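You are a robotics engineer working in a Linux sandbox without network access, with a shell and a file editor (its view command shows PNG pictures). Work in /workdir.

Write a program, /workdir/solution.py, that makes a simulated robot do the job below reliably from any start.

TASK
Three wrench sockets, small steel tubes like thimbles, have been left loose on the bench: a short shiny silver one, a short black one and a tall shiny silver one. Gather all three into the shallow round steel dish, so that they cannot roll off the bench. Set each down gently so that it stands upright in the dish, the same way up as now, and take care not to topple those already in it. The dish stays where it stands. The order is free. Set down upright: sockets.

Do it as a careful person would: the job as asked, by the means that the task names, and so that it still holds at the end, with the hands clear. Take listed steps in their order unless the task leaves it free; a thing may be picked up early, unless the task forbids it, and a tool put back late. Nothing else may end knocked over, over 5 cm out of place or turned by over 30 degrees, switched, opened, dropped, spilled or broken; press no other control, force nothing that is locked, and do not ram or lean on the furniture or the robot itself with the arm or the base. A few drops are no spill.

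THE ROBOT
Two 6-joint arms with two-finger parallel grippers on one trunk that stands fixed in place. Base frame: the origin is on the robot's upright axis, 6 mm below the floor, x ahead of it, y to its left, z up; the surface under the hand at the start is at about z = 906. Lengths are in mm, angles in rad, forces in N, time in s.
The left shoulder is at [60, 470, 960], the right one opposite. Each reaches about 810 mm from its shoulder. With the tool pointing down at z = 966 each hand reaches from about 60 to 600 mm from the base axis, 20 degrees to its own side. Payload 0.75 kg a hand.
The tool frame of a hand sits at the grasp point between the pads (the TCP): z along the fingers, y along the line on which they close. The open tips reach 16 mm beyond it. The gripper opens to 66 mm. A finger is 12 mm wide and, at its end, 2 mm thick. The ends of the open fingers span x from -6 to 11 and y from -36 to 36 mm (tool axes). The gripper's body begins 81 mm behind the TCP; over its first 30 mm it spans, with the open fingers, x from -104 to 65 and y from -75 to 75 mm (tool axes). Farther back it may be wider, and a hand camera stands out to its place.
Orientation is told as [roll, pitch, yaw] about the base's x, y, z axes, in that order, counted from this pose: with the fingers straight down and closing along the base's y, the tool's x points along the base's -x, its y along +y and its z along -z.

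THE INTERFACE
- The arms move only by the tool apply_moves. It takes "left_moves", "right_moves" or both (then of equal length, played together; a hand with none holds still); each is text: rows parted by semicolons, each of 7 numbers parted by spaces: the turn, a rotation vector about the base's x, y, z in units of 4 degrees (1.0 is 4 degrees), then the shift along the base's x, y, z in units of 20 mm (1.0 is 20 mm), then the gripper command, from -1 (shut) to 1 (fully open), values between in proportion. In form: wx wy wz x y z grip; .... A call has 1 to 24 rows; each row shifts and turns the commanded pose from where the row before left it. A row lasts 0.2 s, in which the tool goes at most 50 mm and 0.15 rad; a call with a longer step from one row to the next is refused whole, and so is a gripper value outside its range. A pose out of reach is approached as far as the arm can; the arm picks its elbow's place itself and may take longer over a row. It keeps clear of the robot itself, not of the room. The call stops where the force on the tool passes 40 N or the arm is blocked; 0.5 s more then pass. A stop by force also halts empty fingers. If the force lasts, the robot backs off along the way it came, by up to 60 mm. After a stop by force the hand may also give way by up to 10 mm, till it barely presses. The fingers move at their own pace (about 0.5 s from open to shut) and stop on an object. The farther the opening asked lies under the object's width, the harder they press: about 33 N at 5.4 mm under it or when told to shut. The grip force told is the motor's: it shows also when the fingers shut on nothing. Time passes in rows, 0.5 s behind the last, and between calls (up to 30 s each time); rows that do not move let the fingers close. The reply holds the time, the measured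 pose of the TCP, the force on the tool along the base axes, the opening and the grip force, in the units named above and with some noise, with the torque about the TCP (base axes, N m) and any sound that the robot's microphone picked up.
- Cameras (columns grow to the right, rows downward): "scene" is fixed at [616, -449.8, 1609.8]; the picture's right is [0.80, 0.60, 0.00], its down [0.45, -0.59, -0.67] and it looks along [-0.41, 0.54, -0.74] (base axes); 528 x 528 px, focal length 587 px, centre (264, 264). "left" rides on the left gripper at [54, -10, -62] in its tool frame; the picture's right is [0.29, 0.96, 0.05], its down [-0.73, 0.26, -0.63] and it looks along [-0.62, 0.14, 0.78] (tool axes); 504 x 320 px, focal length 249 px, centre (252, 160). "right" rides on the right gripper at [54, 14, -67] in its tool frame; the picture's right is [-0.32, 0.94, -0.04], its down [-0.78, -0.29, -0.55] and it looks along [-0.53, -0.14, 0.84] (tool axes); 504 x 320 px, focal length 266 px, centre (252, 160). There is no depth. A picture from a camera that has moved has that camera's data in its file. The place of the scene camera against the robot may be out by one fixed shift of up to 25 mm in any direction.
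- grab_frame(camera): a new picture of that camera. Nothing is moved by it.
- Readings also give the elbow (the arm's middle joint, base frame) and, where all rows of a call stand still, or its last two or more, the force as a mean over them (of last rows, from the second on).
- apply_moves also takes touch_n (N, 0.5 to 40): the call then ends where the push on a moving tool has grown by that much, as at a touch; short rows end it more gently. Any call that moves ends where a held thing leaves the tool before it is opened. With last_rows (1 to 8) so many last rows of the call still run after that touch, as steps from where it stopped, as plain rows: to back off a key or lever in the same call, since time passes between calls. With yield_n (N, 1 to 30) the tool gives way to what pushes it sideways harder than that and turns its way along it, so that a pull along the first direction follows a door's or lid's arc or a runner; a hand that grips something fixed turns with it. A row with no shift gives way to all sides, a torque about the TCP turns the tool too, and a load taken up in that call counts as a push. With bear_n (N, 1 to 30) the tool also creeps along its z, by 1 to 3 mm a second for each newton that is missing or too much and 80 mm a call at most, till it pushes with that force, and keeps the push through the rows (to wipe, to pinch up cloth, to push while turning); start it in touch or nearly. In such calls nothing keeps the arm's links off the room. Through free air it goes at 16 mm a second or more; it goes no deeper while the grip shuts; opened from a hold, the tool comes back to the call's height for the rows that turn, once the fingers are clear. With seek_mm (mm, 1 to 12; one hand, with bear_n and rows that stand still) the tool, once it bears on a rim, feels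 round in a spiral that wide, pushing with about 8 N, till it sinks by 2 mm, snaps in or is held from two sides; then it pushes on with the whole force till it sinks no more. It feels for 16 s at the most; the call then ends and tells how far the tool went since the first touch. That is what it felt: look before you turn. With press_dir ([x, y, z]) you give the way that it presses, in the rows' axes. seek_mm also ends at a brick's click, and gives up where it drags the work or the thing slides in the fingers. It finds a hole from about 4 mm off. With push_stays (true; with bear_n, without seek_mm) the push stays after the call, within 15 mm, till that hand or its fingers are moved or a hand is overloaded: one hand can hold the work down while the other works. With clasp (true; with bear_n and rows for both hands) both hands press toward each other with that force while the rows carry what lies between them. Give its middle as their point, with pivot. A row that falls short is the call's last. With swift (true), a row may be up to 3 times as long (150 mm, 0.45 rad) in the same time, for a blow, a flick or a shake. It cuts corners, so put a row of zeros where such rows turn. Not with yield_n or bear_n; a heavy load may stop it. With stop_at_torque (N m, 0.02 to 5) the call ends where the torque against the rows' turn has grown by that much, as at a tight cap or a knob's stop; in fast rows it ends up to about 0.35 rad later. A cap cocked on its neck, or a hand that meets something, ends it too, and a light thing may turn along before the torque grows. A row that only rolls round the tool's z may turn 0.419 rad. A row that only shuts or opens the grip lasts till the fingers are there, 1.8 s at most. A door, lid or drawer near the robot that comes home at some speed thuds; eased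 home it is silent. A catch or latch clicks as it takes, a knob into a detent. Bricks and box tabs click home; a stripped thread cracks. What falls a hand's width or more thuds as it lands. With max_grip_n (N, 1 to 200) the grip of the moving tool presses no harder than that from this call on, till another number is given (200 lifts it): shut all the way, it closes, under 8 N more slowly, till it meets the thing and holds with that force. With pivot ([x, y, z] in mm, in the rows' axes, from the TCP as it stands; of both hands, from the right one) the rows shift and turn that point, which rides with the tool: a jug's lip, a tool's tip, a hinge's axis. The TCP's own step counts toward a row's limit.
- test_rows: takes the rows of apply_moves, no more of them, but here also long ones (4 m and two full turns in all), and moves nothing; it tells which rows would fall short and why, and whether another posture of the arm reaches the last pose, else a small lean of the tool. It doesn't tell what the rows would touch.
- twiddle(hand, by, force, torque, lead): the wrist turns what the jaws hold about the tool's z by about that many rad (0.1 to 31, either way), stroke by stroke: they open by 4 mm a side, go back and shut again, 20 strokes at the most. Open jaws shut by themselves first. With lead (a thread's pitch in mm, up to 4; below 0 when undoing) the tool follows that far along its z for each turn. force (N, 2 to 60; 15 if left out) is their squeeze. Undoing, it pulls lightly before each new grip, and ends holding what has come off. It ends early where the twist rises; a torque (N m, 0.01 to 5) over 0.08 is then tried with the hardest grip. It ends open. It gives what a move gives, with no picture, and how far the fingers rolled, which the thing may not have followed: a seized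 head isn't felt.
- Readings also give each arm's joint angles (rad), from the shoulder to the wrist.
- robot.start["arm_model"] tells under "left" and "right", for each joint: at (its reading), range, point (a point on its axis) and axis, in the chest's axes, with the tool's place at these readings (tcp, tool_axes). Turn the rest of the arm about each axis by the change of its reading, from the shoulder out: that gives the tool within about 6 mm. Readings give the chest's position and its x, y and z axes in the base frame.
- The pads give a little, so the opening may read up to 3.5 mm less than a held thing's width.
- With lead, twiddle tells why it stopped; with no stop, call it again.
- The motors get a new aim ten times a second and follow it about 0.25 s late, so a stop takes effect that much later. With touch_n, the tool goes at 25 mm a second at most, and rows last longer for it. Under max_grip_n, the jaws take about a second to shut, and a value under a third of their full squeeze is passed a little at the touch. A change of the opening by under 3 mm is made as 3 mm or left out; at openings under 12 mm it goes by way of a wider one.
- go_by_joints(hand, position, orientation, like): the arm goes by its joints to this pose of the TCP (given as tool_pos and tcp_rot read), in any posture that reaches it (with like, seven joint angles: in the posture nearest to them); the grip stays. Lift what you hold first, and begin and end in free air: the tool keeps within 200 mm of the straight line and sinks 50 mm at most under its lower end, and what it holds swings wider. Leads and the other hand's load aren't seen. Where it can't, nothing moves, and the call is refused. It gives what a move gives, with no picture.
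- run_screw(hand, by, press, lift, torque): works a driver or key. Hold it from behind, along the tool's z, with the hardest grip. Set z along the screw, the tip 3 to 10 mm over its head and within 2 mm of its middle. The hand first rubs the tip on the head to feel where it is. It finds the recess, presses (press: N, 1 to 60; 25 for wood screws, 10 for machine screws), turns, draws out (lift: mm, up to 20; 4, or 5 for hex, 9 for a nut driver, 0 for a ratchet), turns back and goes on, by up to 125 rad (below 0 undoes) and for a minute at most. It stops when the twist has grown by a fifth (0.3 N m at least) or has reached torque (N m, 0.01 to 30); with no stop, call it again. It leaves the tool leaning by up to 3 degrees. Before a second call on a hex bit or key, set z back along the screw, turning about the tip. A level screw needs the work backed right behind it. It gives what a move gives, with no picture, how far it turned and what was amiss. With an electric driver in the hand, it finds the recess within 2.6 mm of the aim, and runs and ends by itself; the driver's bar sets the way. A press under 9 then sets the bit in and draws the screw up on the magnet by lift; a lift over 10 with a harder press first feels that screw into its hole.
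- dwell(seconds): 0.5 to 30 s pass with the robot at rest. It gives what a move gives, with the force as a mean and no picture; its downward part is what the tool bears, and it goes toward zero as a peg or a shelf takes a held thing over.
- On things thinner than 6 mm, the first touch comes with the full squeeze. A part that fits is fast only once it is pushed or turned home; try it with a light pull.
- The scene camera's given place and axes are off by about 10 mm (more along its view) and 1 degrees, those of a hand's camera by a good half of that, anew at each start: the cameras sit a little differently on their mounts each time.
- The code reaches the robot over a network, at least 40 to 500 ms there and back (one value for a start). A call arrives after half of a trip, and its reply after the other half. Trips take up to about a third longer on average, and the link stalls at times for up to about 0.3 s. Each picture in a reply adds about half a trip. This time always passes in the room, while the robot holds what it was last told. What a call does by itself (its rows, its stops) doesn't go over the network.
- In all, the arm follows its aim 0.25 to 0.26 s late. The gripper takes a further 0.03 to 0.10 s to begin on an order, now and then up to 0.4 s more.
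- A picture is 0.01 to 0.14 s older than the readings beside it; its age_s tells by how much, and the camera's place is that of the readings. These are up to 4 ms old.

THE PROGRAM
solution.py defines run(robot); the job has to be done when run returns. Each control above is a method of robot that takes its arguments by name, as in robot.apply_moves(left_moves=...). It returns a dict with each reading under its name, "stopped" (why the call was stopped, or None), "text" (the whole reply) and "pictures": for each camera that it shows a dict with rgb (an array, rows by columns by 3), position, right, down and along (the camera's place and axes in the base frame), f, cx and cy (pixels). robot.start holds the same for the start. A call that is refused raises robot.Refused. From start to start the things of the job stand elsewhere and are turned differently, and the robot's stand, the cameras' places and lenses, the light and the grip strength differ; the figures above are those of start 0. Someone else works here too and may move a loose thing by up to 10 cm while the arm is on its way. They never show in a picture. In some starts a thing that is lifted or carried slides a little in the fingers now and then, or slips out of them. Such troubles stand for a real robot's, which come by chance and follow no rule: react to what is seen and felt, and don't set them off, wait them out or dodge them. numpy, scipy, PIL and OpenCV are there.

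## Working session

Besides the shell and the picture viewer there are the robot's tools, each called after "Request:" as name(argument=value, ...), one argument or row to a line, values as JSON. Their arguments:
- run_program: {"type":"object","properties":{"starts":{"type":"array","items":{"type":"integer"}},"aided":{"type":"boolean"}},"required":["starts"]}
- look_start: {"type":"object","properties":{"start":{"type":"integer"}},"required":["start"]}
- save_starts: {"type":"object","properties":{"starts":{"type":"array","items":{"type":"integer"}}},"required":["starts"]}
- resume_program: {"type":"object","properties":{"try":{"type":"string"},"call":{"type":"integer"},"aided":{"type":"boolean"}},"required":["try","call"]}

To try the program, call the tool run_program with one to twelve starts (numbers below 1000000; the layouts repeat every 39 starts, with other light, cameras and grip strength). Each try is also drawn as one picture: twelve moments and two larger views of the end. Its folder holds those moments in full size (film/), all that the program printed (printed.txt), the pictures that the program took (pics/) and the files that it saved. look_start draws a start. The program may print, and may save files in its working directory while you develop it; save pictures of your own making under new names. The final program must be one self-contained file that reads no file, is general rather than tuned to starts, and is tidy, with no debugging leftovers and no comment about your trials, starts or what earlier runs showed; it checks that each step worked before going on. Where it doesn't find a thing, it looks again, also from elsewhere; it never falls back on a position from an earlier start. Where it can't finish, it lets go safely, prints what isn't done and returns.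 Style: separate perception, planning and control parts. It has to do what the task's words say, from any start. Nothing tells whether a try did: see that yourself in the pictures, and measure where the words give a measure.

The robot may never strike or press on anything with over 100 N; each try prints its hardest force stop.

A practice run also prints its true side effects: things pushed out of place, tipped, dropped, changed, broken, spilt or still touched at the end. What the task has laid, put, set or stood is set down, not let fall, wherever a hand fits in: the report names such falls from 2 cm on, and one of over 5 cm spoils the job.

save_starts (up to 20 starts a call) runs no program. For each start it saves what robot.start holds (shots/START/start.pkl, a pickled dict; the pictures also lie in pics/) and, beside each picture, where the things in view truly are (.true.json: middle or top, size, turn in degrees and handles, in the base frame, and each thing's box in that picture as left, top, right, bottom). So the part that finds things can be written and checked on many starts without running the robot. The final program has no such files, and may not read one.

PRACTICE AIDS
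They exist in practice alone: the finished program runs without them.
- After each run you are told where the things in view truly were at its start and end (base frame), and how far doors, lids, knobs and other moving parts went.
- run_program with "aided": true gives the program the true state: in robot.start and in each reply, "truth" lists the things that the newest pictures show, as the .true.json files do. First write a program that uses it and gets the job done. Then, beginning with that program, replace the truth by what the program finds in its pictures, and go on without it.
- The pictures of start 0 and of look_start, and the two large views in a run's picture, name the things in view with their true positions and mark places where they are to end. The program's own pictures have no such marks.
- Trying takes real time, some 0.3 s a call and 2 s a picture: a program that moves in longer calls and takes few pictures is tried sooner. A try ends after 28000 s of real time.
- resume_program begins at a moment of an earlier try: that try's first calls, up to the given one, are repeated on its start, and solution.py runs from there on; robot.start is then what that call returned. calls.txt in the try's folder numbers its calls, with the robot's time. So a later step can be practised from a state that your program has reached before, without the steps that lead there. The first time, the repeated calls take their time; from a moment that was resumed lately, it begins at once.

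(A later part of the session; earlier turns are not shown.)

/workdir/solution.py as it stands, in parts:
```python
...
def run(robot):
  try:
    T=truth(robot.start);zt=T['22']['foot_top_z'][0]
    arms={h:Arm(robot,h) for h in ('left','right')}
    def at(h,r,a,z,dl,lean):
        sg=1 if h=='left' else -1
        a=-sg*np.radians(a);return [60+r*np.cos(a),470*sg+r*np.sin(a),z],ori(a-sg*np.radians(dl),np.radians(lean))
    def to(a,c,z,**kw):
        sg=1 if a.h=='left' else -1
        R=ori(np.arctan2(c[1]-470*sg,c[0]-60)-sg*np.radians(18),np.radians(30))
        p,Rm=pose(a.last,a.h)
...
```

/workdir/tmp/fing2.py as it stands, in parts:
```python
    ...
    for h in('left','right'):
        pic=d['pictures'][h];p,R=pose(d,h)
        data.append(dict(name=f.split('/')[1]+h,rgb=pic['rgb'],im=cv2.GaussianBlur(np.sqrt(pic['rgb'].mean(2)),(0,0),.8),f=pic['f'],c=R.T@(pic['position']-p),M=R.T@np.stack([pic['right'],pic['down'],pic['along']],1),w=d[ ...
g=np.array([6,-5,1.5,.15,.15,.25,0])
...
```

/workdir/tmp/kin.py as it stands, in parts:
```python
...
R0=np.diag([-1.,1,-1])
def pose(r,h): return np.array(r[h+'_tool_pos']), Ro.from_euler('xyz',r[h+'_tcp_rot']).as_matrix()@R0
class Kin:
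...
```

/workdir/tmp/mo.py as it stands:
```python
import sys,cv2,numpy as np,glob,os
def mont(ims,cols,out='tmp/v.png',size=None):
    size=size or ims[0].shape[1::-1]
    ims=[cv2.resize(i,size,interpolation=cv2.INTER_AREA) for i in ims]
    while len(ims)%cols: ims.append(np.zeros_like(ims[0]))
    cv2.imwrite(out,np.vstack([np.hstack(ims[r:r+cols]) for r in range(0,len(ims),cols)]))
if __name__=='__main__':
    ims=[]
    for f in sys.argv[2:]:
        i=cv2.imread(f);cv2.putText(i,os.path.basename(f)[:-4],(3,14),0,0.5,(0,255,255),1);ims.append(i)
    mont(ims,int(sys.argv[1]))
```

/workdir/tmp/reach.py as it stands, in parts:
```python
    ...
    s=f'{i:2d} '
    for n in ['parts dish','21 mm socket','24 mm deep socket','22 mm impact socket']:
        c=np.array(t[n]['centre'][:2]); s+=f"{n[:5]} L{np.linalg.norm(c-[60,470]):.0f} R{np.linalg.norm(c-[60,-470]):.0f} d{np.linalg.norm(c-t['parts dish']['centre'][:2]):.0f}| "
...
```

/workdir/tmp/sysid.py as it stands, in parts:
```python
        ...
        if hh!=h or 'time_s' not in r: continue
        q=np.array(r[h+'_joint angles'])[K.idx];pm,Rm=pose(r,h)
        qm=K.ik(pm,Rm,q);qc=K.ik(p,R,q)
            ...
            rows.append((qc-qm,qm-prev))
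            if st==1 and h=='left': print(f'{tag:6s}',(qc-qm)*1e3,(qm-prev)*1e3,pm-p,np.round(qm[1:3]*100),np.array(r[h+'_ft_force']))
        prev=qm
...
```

```bash
cd /workdir && cat > tmp/a.py <<'E'
import pickle,cv2;from kin import *
from mo import mont
L=pickle.load(open('runs/005_start5/log.pkl','rb'));ims=[]
for tag,h,p,R,r in L:
    if h=='right' and 'time_s' in r: print(tag,r['time_s'],np.round(p),r[h+'_tool_pos'],r[h+'_tcp_rot'],r[h+'_ft_force'],r[h+'_joint angles'],r['stopped'],[l for l in r['text'].split('\n') if ':' not in l or 'reach' in l])
    if 'time_s' not in r:
        if h=='right': print('   ',[(o['centre'],o['tilt']) for o in r['truth'] if o['name'][:2]=='22'])
        im=r['pictures'][h]['rgb'][:,:,::-1].copy();cv2.putText(im,tag,(3,14),0,0.5,(0,255,255),1);ims.append(im)
mont([ims[i] for i in [0,2,5,6,8,11,12,14,15,16,17,19]],3)
E
python3 tmp/a.py
```

```text
start 0.0 [ 288.  -40. 1106.] [287.8, -40.0, 1106.3] [-0.012, 0.007, 0.002] [1.0, 0.6, 1.5] [1.084, 0.616, 0.0, 0.485, 0.0, 2.056, 1.082] None []
park 8.5 [ 405. -409. 1113.] [404.0, -408.7, 1114.7] [-0.01, -0.012, -1.389] [-7.3, -0.3, -9.9] [0.183, -0.01, 0.0, 1.401, -0.012, 1.761, 1.569] None []
park 11.1 [ 434. -404. 1113.] [437.8, -405.4, 1110.9] [-0.002, 0.393, -2.443] [15.8, -0.2, 9.0] [0.047, -0.126, 0.0, 1.595, 0.241, 1.361, 2.477] None []
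over 49.0 [ 523.  -83. 1035.] [521.3, -86.8, 1037.1] [0.014, 0.536, -2.143] [-20.7, -14.9, -9.6] [0.637, 0.531, 0.0, 0.974, 0.187, 1.133, 2.747] None []
    [([527.0, -84.0, 910.0], 0)]
dn 50.8 [529. -80. 995.] [526.4, -81.8, 1001.8] [0.005, 0.534, -2.131] [3.6, 2.9, 6.9] [0.634, 0.564, 0.0, 1.035, 0.213, 1.047, 2.705] None []
    [([527.0, -84.0, 910.0], 0)]
dn 52.5 [530. -82. 955.] [526.6, -84.7, 962.7] [0.002, 0.524, -2.131] [3.4, 3.2, 6.6] [0.628, 0.579, 0.0, 1.134, 0.23, 0.946, 2.67] None []
    [([586.0, -146.0, 910.0], 0)]
dn 54.7 [ 589. -143.  934.] [582.8, -145.6, 935.4] [-0.009, 0.513, -2.279] [-19.5, -10.1, -0.7] [0.496, 0.646, 0.0, 1.107, 0.234, 0.92, 2.674] None []
    [([604.0, -152.0, 915.0], 31)]
dn 56.2 [ 610. -150.  921.] [602.7, -152.5, 921.0] [-0.007, 0.515, -2.305] [-20.6, -10.3, -2.3] [0.471, 0.712, 0.0, 1.038, 0.232, 0.918, 2.677] None []
    [([618.0, -159.0, 909.0], 82)]
close 58.2 [ 610. -150.  921.] [604.6, -153.4, 921.0] [-0.004, 0.518, -2.305] [-11.5, -5.3, 1.6] [0.469, 0.716, 0.0, 1.033, 0.23, 0.918, 2.676] None []
    [([610.0, -151.0, 909.0], 81)]
open 60.2 [ 610. -150.  921.] [604.7, -154.0, 920.7] [-0.002, 0.515, -2.306] [-8.0, -4.4, -1.7] [0.469, 0.716, 0.0, 1.033, 0.225, 0.92, 2.679] None []
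up 62.5 [ 616. -147. 1033.] [614.0, -148.6, 1033.3] [0.005, 0.532, -2.298] [-29.8, -14.6, -10.2] [0.469, 0.785, 0.0, 0.532, 0.188, 1.325, 2.77] None []
```

View /workdir/tmp/v.png

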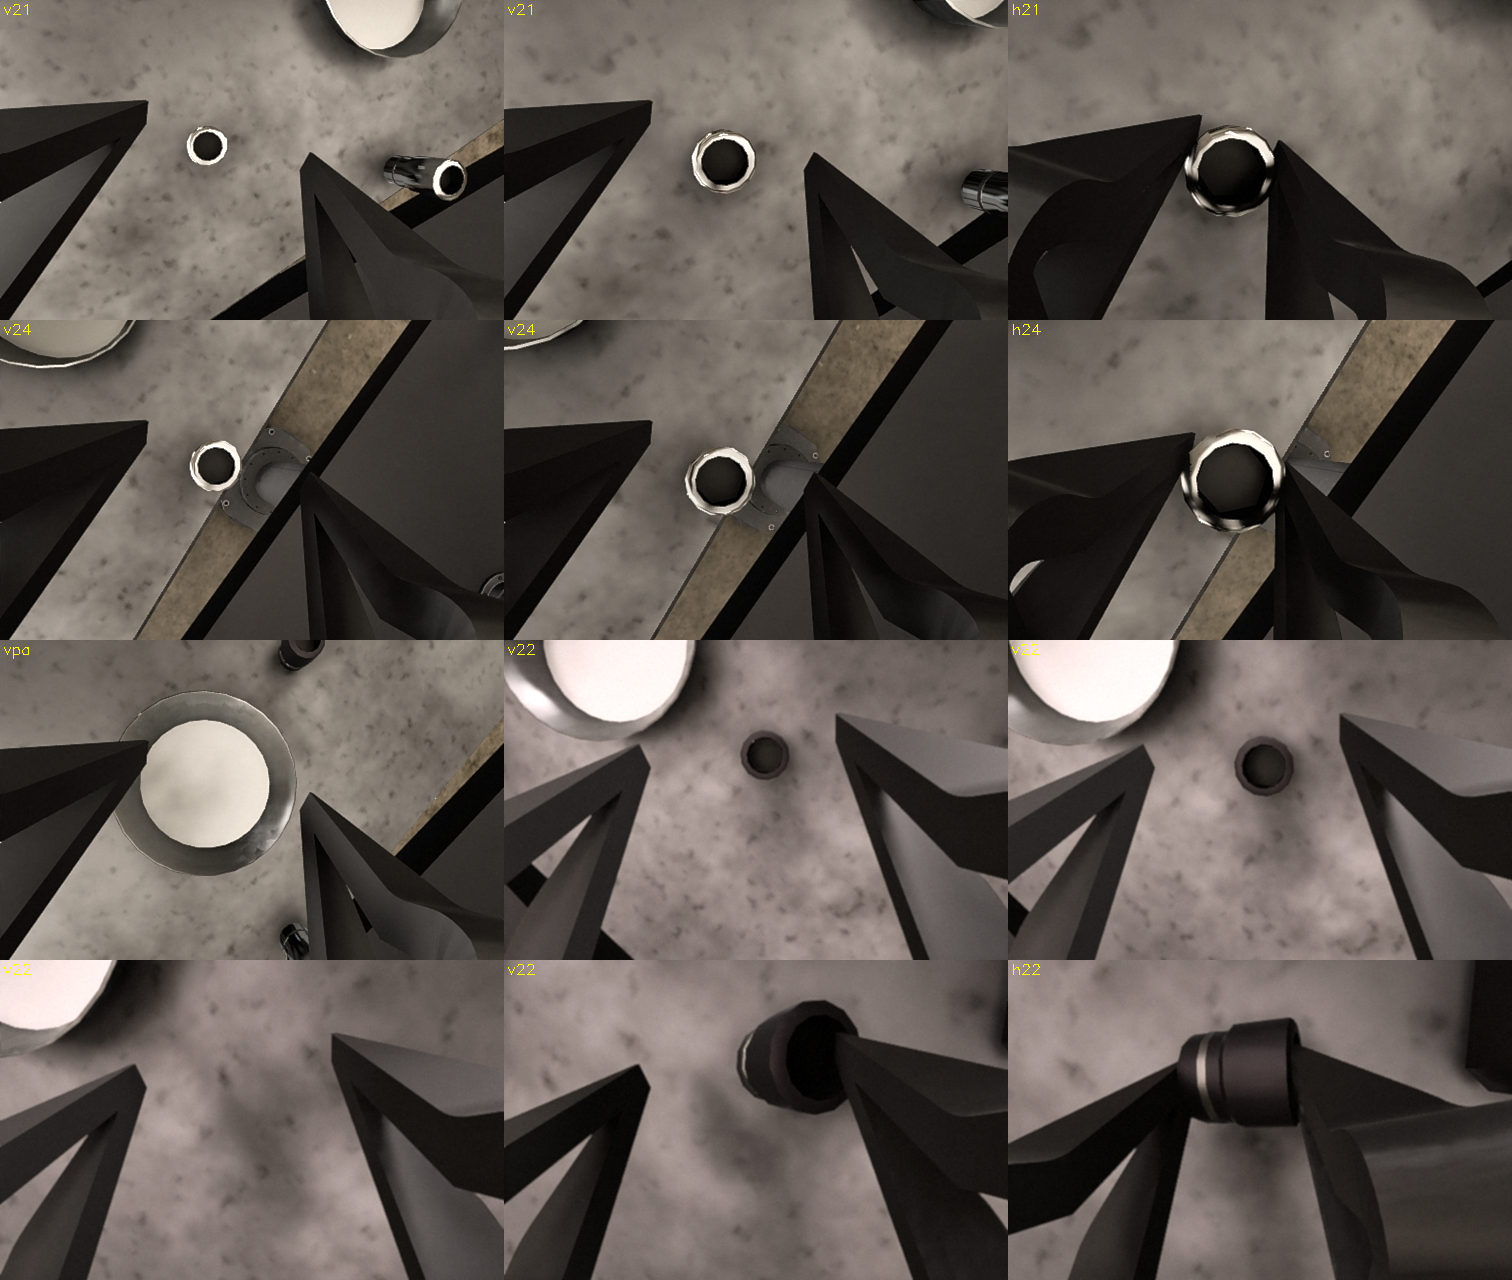

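```bash
cd /workdir && mkdir -p src && cat > src/p0_head.py <<'E'
"""Gather three wrench sockets into the steel dish and leave them standing upright.

Lengths are in mm, angles in rad, forces in N; positions are in the base frame.
"""

import itertools
from dataclasses import dataclass, field, replace

import cv2
import numpy as np
from scipy.spatial.transform import Rotation

UP = np.array([0.0, 0.0, 1.0])
TOOL_DOWN = np.diag([-1.0, 1.0, -1.0])
HANDS = ("left", "right")


def unit(v):
    return v / np.maximum(np.linalg.norm(v, axis=-1, keepdims=True), 1e-9)


def spokes(count):
    """Level unit vectors, evenly spread round the circle."""
    angles = np.arange(count) * 2 * np.pi / count
    return np.stack([np.cos(angles), np.sin(angles), 0 * angles], axis=-1)


def tool_pose(reading, hand):
    turn = Rotation.from_euler("xyz", reading[hand + "_tcp_rot"]).as_matrix()
    return np.array(reading[hand + "_tool_pos"], float), turn @ TOOL_DOWN


def finger_section(opening, z):
    """Bounds (x_low, x_high, y_inner, y_outer) of the +y finger at the tool's z."""
    back = 16.0 - z
    return (-1.3 - 0.358 * back, 8.4 + 0.203 * back,
            opening / 2 + 0.098 * back, opening / 2 + 2.2 + 0.435 * back)
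E
cat > src/p1_view.py <<'E'


class View:
    """A picture, as log brightness, with the pose of its camera."""

    def __init__(self, picture, position=None, axes=None):
        given = np.stack([picture[name] for name in ("right", "down", "along")], axis=1)
        self.position = np.array(picture["position"] if position is None else position, float)
        self.axes = given if axes is None else axes
        self.focal = picture["f"]
        self.middle = np.array([picture["cx"], picture["cy"]]) - 0.5
        self.rgb = picture["rgb"]
        grey = np.asarray(picture["rgb"], np.float32).mean(axis=2)
        self.tone = np.log(cv2.GaussianBlur(grey, (0, 0), 0.6) + 12.0)

    def project(self, points):
        local = (points - self.position) @ self.axes
        return self.focal * local[..., :2] / np.maximum(local[..., 2:], 1.0) + self.middle

    def at_pixels(self, pixels):
        """The tone at these pixels; NaN outside the picture and where it is hidden."""
        flat = pixels.reshape(-1, pixels.shape[-2], 2).astype(np.float32)
        tones = cv2.remap(self.tone, flat, None, cv2.INTER_LINEAR, borderValue=np.nan)
        return tones.reshape(pixels.shape[:-1])

    def at(self, points):
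        return self.at_pixels(self.project(points))

    def pixel_size(self, point):
        return (point - self.position) @ self.axes[:, 2] / self.focal

    def slide_to(self, point, z):
        """The point at height z on the line of sight through the given one."""
        ray = point - self.position
        return self.position + ray * (z - self.position[2]) / ray[2]

    def hide(self, corners, margin=3):
        """Blank what the convex body with these corners covers."""
        hull = cv2.convexHull(np.round(self.project(corners)).astype(np.int32))
        mask = np.zeros(self.tone.shape, np.uint8)
        cv2.fillConvexPoly(mask, hull, 1)
        cv2.polylines(mask, [hull], True, 1, 2 * margin)
        self.tone = np.where(mask, np.float32(np.nan), self.tone)

    def edges(self, points, tangents):
        """Pixels and pixel normals of an outline given by points and tangents."""
        pixels = self.project(points)
        along = unit(self.project(points + 0.1 * tangents) - pixels)
        return pixels, np.stack([-along[..., 1], along[..., 0]], axis=-1)


def fit_outline(view, outline, guess, spread, reaches, polarity=1.0, contrast=0.12):
    """Adjust parameters until outline(parameters) -> (pixels, normals) lies on edges.

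    Polarity is +1 where the tone rises along the normal, -1 where it falls and 0 for
    either. Spread is how far each parameter is expected to be off, and reaches are the
    search widths in pixels, pass by pass. Gives the parameters and, for each outline
    point, 1 if it lies on an edge, 0 if not and NaN if it is hidden.
    """
    guess, spread = np.array(guess, float), np.array(spread, float)
    polarity = np.reshape(polarity, (-1, 1))
    scaled = np.zeros(len(guess))
    for reach in reaches:
        pixels, normals = outline(guess + scaled * spread)
        offsets = np.arange(-reach, reach + 0.01, 0.25)
        lines = pixels[:, None] + offsets[:, None] * normals[:, None]
        rise = (np.exp(view.at_pixels(lines + normals[:, None]) / 2)
                - np.exp(view.at_pixels(lines - normals[:, None]) / 2)) / 5
        rise = np.where(polarity == 0, np.abs(rise), polarity * rise)
        visible = np.isfinite(rise[:, len(offsets) // 2])
        rise = np.nan_to_num(rise) * (1 - 0.4 * (offsets / reach) ** 2)
        wanted = offsets[rise.argmax(axis=1)]
        found = rise.max(axis=1) > contrast
        slopes = np.stack([((outline(guess + (scaled + 0.01 * e) * spread)[0] - pixels)
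                            * normals).sum(axis=1) / 0.01 for e in np.eye(len(guess))], axis=1)
        step = np.zeros(len(guess))
        for tolerance in np.geomspace(reach, max(reach / 5, 0.6), 4):
            weighted = slopes.T * found / (1 + ((wanted - slopes @ step) / tolerance) ** 2)
            step = np.linalg.solve(weighted @ slopes + np.eye(len(guess)),
                                   weighted @ wanted - scaled)
        scaled += step
    on_edge = found & (np.abs(wanted - slopes @ step) < 1.5)
    return guess + scaled * spread, np.where(visible, on_edge, np.nan)


def finger_outline(opening):
    """Points and tangents of the fingers' outline as a hand camera sees it (tool frame)."""
    low, high, inner, outer = finger_section(opening, 16)
    low_back, high_back, inner_back, outer_back = finger_section(opening, -20)
    lines = [((high_back, outer_back, -20), (high, outer, 16), 14),
             ((high, inner, 16), (low, inner, 16), 8),
             ((low, inner, 16), (low_back, inner_back, -20), 14)]
    points, tangents = [], []
    for side, (start, end, count) in itertools.product((-1, 1), lines):
        start, end = np.array([start, end]) * [1, side, 1]
        points.append(start + np.linspace(0.12, 0.88, count)[:, None] * (end - start))
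        tangents.append(np.tile(side * unit(end - start), (count, 1)))
    return np.concatenate(points), np.concatenate(tangents)


class HandCamera:
    """A hand's camera, with its pose on the tool measured from the fingers that it sees."""

    def __init__(self, hand):
        self.hand = hand
        self.position = self.axes = None
        self.quality = -1.0

    def calibrate(self, picture, reading):
        tcp, tool = tool_pose(reading, self.hand)
        view = View(picture)
        position, axes = (view.position - tcp) @ tool, tool.T @ view.axes
        points, tangents = finger_outline(reading[self.hand + "_gripper_width"])

        def outline(error):
            view.position = position + axes @ error[:3]
            view.axes = axes @ Rotation.from_rotvec(error[3:]).as_matrix()
            return view.edges(points, tangents)

        normals = outline(np.zeros(6))[1]
        shifts = np.mgrid[-15:15.1:1.5, -15:15.1:1.5, -27:27.1:3].reshape(3, -1).T
        pixels = view.project(points - (shifts @ axes.T)[:, None])
        rise = view.at_pixels(pixels + 4 * normals) - view.at_pixels(pixels - 4 * normals)
        best = shifts[np.clip(np.nan_to_num(rise), -0.6, 0.6).mean(axis=1).argmax()]
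        error, on_edge = fit_outline(view, outline, [*best, 0, 0, 0],
                                     [4, 4, 6, 0.006, 0.006, 0.008], (9, 6, 3, 3))
        quality = np.nan_to_num(on_edge).mean()
        if quality > self.quality:
            outline(error)
            self.position, self.axes, self.quality = view.position, view.axes, quality

    def view(self, picture, reading):
        """The picture with its corrected camera pose and the fingers blanked."""
        opening = reading[self.hand + "_gripper_width"]
        if self.position is None or (self.quality < 0.97 and opening > 55):
            self.calibrate(picture, reading)
        tcp, tool = tool_pose(reading, self.hand)
        view = View(picture, tcp + tool @ self.position, tool @ self.axes)
        for side in (-1, 1):
            corners = [(x, side * y, z) for z in (16, -55)
                       for x in finger_section(opening, z)[:2]
                       for y in finger_section(opening, z)[2:]]
            view.hide(tcp + np.array(corners) @ tool.T, margin=2)
        return view
E
cat > tmp/data.py <<'E'
import pickle,glob,json,sys,os,numpy as np,cv2
sys.path.insert(0,'/workdir/tmp')
np.set_printoptions(linewidth=220,suppress=True,precision=2)
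for f in sorted(glob.glob('/workdir/src/p*.py')): exec(compile(open(f).read(),f,'exec'))
from mo import mont
def tr(things): 
    return {o['name'][:2]:o for o in things if 'socket' in o['name'] or o['name']=='parts dish'}
def explog(path):
    L=pickle.load(open(path,'rb'));st=L[0][4];cams={h:HandCamera(h) for h in HANDS};last=st;T=tr(st['truth'])
    for h in HANDS: cams[h].view(st['pictures'][h],st)
    for tag,h,p,R,r in L:
        if 'time_s' in r: last=r;continue
        T={**T,**tr(r['truth'])}
        for c,pic in r['pictures'].items():
            yield tag,c,(View(pic) if c=='scene' else cams[c].view(pic,last)),T,last
def shots():
    for i in sorted(int(os.path.basename(p)) for p in glob.glob('/workdir/shots/*')):
        st=pickle.load(open(f'/workdir/shots/{i}/start.pkl','rb'));T=tr(json.load(open(f'/workdir/shots/{i}/pics/000_scene.true.json'))['things'])
        for c,pic in st['pictures'].items():
            yield i,c,(View(pic) if c=='scene' else HandCamera(c).view(pic,st)),T,st
def top(o): return np.array([*o['centre'][:2],o['foot_top_z'][1]])
def show(v,tag=''):
    im=v.rgb[:,:,::-1].copy();im[np.isnan(v.tone),0]=120;cv2.putText(im,str(tag),(3,14),0,0.5,(0,255,255),1);return im
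def dots(im,px,col=(0,0,255),r=1):
    for a in px.reshape(-1,2): cv2.circle(im,tuple(np.round(np.clip(a,-1e4,1e4)).astype(int)),r,col,-1)
E
cat > tmp/a.py <<'E'
from data import *
print({(k,tuple(o['size'])) for f in glob.glob('shots/*/pics/000_scene.true.json') for k,o in tr(json.load(open(f))['things']).items() if k!='pa'})
S=spokes(56);TT=np.cross(UP,S);RB={'21':11,'24':12.5,'22':12};ims=[]
for st in [2,4,5,7,13,14]:
    acc={}
    for tag,c,v,T,last in explog(f'runs/005_start{st}/log.pkl'):
        k=tag[1:]
        if k=='pa' or tag[0]=='h' or T[k]['tilt']>3: continue
        t=top(T[k]);G=t+np.c_[np.mgrid[-25:25.1:1,-25:25.1:1].reshape(2,-1).T,np.zeros(51*51)]
        sc=np.clip(np.nan_to_num(v.at(G[:,None]+S*(RB[k]+2))-v.at(G[:,None]+S*(RB[k]-2))),-.5,.6).mean(1);g=G[sc.argmax()]
        x,ok=fit_outline(v,lambda x:v.edges(x+RB[k]*S,TT),g,[5,5,50],(5,3,2),contrast=.05)
        if np.nanmean(ok)<.7: continue
        acc.setdefault((k,tuple(t)),[]).append((v.position,x,t,v))
    for (k,_),A in acc.items():
        if len(A)<4: continue
        C=np.array([a[0] for a in A]);X=np.array([a[1] for a in A]);t=A[0][2];d=C[:,2]-X[:,2]
        s,z=np.polyfit(d,C[:,2],1);tx=np.polyfit(d,X[:,:2]-t[:2],1)
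        v=A[-1][3];rr=np.arange(9,22,.25);prof=np.nanmedian(v.at(X[-1]+rr[:,None,None]*S),1);g=np.gradient(prof);m=rr>RB[k]+2.5
        print(st,k,'bore',round(RB[k]*s,2),'zerr',round(z-t[2],1),'tilt',np.degrees(tx[0]),'xy@75',tx[1]+75*tx[0],'res',np.std(C[:,2]-s*d-z).round(2),'outer/bore',(rr[m][np.nanargmax(abs(g[m]))]/RB[k]).round(3),'Xz',X[:,2]-t[2])
        u=v.project(X[-1]).astype(int);im=cv2.resize(show(v)[max(u[1]-75,0):u[1]+75,u[0]-75:u[0]+75],(300,300),interpolation=cv2.INTER_CUBIC);ims.append(im)
mont(ims,6)
E
python3 tmp/a.py 2>&1 | grep -v Warn
```

```text
{('24', (37.0, 37.0, 64.0)), ('21', (33.0, 33.0, 34.0)), ('22', (34.0, 34.0, 35.0))}
2 21 bore 11.49 zerr 4.2 tilt [-1.52 -2.09] xy@75 [ 0.86 -0.4 ] res 0.17 outer/bore 1.318 Xz [12.04 10.46  8.72  7.9   7.04]
2 22 bore 12.2 zerr 0.1 tilt [-1.64 -1.24] xy@75 [ 0.31 -1.88] res 0.55 outer/bore 1.333 Xz [2.63 3.46 2.16 2.12 0.75]
4 21 bore 10.98 zerr 5.5 tilt [-2.33 -0.09] xy@75 [2.69 3.66] res 0.39 outer/bore 1.318 Xz [4.9  5.41 5.91 5.5  4.87]
4 24 bore 12.55 zerr 5.2 tilt [-2.24  0.54] xy@75 [3.17 4.77] res 0.31 outer/bore 1.22 Xz [5.42 5.89 5.94 5.67 5.02]
4 22 bore 12.28 zerr 4.8 tilt [-3.4   2.03] xy@75 [ 6.28 -4.82] res 0.18 outer/bore 1.333 Xz [9.2  8.62 7.76 6.81 6.78]
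5 21 bore 11.12 zerr 3.2 tilt [3.85 4.36] xy@75 [-3.05 -3.62] res 0.5 outer/bore 1.318 Xz [4.86 5.45 4.97 4.55 3.42]
5 24 bore 12.67 zerr 1.4 tilt [5.56 2.34] xy@75 [-3.46 -4.47] res 0.48 outer/bore 1.34 Xz [3.51 3.36 3.82 3.23 1.9 ]
7 21 bore 10.75 zerr 6.3 tilt [-1.77 -0.36] xy@75 [1.61 0.46] res 0.46 outer/bore 1.341 Xz [1.41 3.36 4.23 4.5  3.99]
7 24 bore 12.44 zerr 4.9 tilt [-1.64  0.36] xy@75 [1.64 1.37] res 0.24 outer/bore 1.24 Xz [3.68 4.42 4.41 4.5  4.32]
7 22 bore 12.29 zerr -3.3 tilt [ 3.42 -3.05] xy@75 [-1.95  4.58] res 0.3 outer/bore 1.312 Xz [ 0.87  0.71 -0.23 -1.74]
13 21 bore 11.19 zerr 3.2 tilt [-5.01 -4.14] xy@75 [3.22 7.16] res 0.4 outer/bore 1.25 Xz [6.36 5.39 5.32 5.2  3.86]
13 24 bore 12.73 zerr 3.2 tilt [-5.85 -2.31] xy@75 [3.98 8.34] res 0.19 outer/bore 1.22 Xz [5.82 6.14 4.94 4.72 4.46]
13 22 bore 12.11 zerr -0.7 tilt [-1.35 -0.45] xy@75 [-0.18  0.26] res 0.46 outer/bore 1.333 Xz [ 1.31  0.08  0.91  0.49 -0.39]
14 21 bore 11.34 zerr 8.2 tilt [-2.58 -3.36] xy@75 [2.11 0.29] res 0.17 outer/bore 1.364 Xz [12.82 12.29 10.77 10.09]
14 24 bore 12.96 zerr 8.9 tilt [-3.13 -2.38] xy@75 [ 0.57 -1.68] res 0.2 outer/bore 1.22 Xz [13.88 13.27 12.36 11.04]
14 22 bore 12.16 zerr -0.4 tilt [-2.59 -0.62] xy@75 [ 1.01 -0.54] res 0.12 outer/bore 1.333 Xz [2.01 1.58 0.92 1.02 0.47]
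```

View /workdir/tmp/v.png

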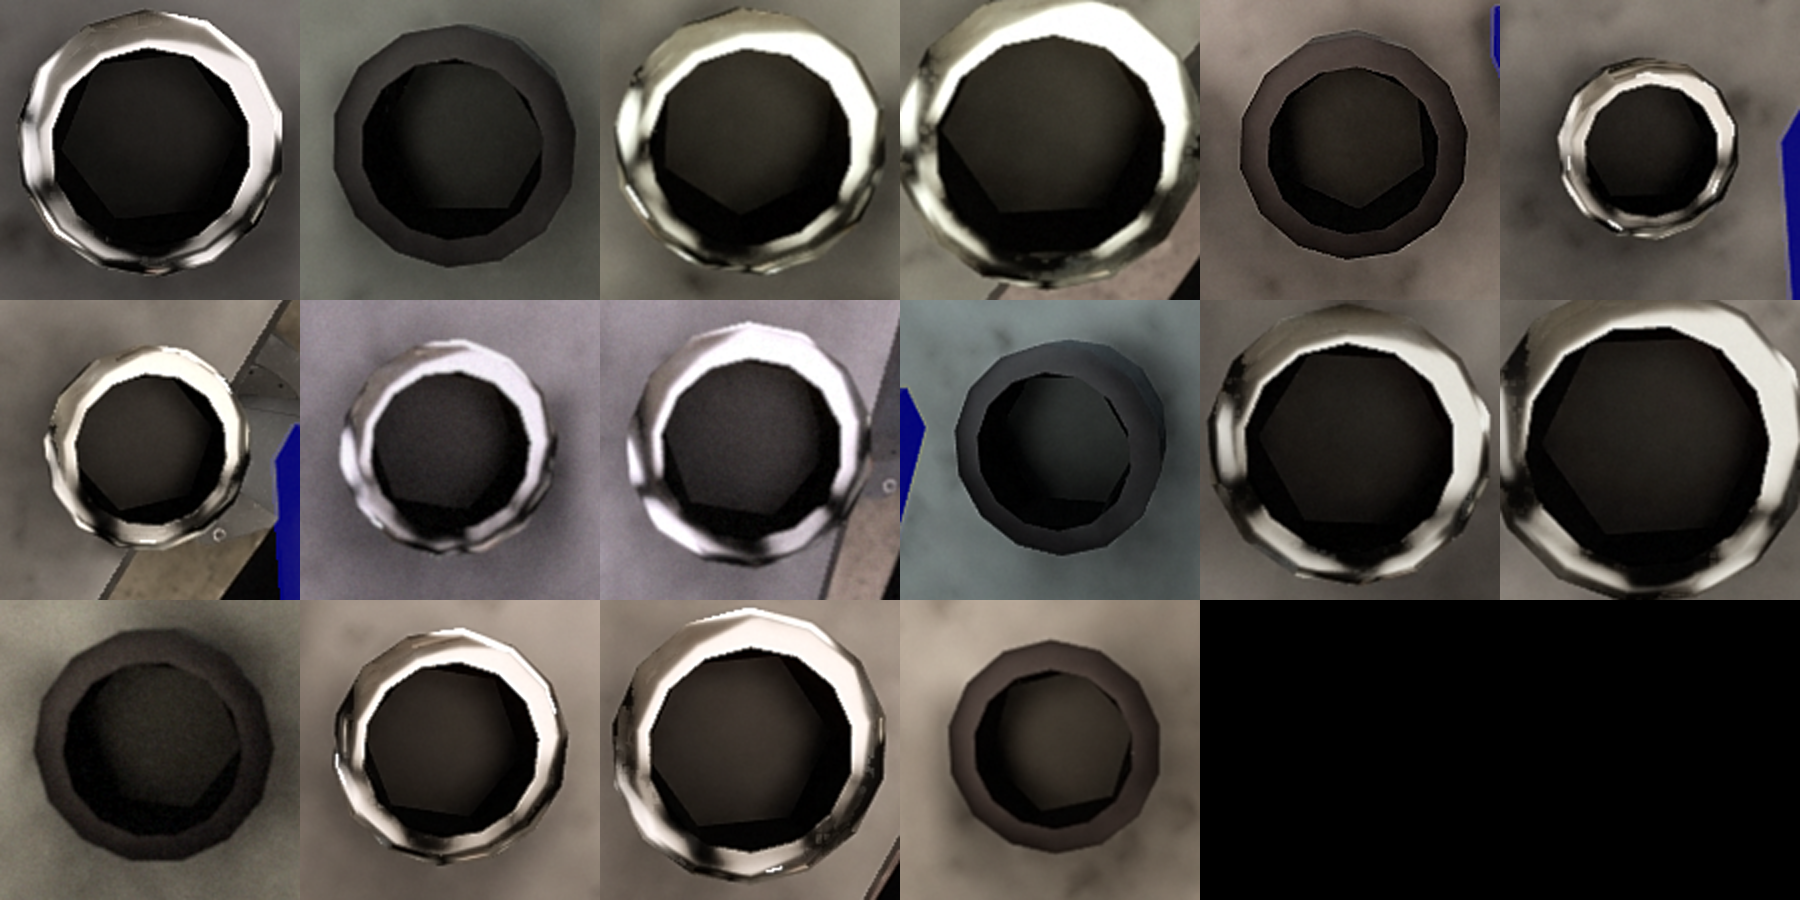

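```bash
cd /workdir && cat > tmp/a.py <<'E'
from data import *
S=spokes(72);TT=np.cross(UP,S);ims=[];rows=[]
def fit(v,o,free):
    D=o['size'][0];z0=o['foot_top_z'][0];c=np.array([*o['centre'][:2],z0])
    def ol(x): 
        b=x[:3];return v.edges(np.r_[b+S*x[3]*D+UP*x[5]*D,b+S*x[4]*D+UP*.209*D],np.r_[TT,TT])
    G=c+np.c_[np.mgrid[-60:60.1:2,-60:60.1:2].reshape(2,-1).T,np.zeros(61*61)]
    sc=np.clip(np.nan_to_num(v.at(G[:,None]+S*(.34*D-4)+UP*4)-v.at(G[:,None]+S*(.34*D+4)+UP*4)),-.5,.4).mean(1);g=G[sc.argmax()]
    x,ok=fit_outline(v,ol,[*g,.34,.475,.025],[5,5,.001,.03,.03,free],(8,5,3,2),polarity=np.r_[-np.ones(72),np.zeros(72)],contrast=.05)
    im=show(v);dots(im,ol(x)[0]);return x,ok,im,c
for i,c,v,T,st in shots():
    if c!='scene':continue
    x,ok,im,c=fit(v,T['pa'],.03);rows.append([*(x[:2]-c[:2]),*x[3:]*100,np.nanmean(ok),T['pa']['size'][0],T['pa']['size'][2]/T['pa']['size'][0]*100,c[2]])
rows=np.array(rows);print(np.median(rows,0),rows.std(0),rows.min(0),rows.max(0),sep='\n')
for st in [2,4,5,7,13,14]:
    for tag,c,v,T,last in explog(f'runs/005_start{st}/log.pkl'):
        if tag=='vpa':
            x,ok,im,c=fit(v,T['pa'],1e-5);ims.append(im);print(st,x[:2]-c[:2],x[3:]*100,np.nanmean(ok),v.position[2]-c[2])
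mont(ims[1::2],3)
E
python3 tmp/a.py 2>&1 | grep -v Warn
```

```text
[  1.46  -3.89  38.65  49.57   3.19   0.9  153.5   20.92 900.  ]
[14.91 17.49  0.97  3.83  7.36  0.11  5.2   0.18  4.23]
[-30.66 -31.32  34.55  37.56  -4.84   0.51 142.    20.55 893.  ]
[ 42.9   50.23  40.28  51.94  28.87   1.   161.    21.15 908.  ]
2 [-4.87 -6.79] [38.81 49.65  2.5 ] 1.0 224.13236522231455
2 [-3.03 -4.64] [38.88 49.83  2.5 ] 0.9910714285714286 184.74860160824846
4 [-3.64  3.17] [38.68 48.7   2.5 ] 0.9629629629629629 224.6941205838075
4 [-1.32  3.57] [38.81 48.82  2.5 ] 0.9401709401709402 175.41339544717994
5 [8.73 2.88] [38.23 48.65  2.5 ] 0.9296875 240.44090712320235
5 [6.24 0.16] [38.15 48.42  2.5 ] 0.9666666666666667 198.8914496499317
7 [-3.48 -2.24] [38.56 48.36  2.5 ] 0.948905109489051 234.73499833951178
7 [-2.36 -1.51] [38.44 48.45  2.5 ] 1.0 185.92691788873685
13 [-8.09  5.07] [38.45 48.98  2.5 ] 0.9851851851851852 222.8586829456367
13 [-4.48  6.77] [38.49 48.98  2.5 ] 0.991304347826087 180.42821622066253
14 [-4.08 -7.21] [39.5  50.13  2.5 ] 0.9777777777777777 217.8037582151087
14 [-2.09 -5.02] [39.83 50.82  2.5 ] 0.9565217391304348 166.2509415103275
```

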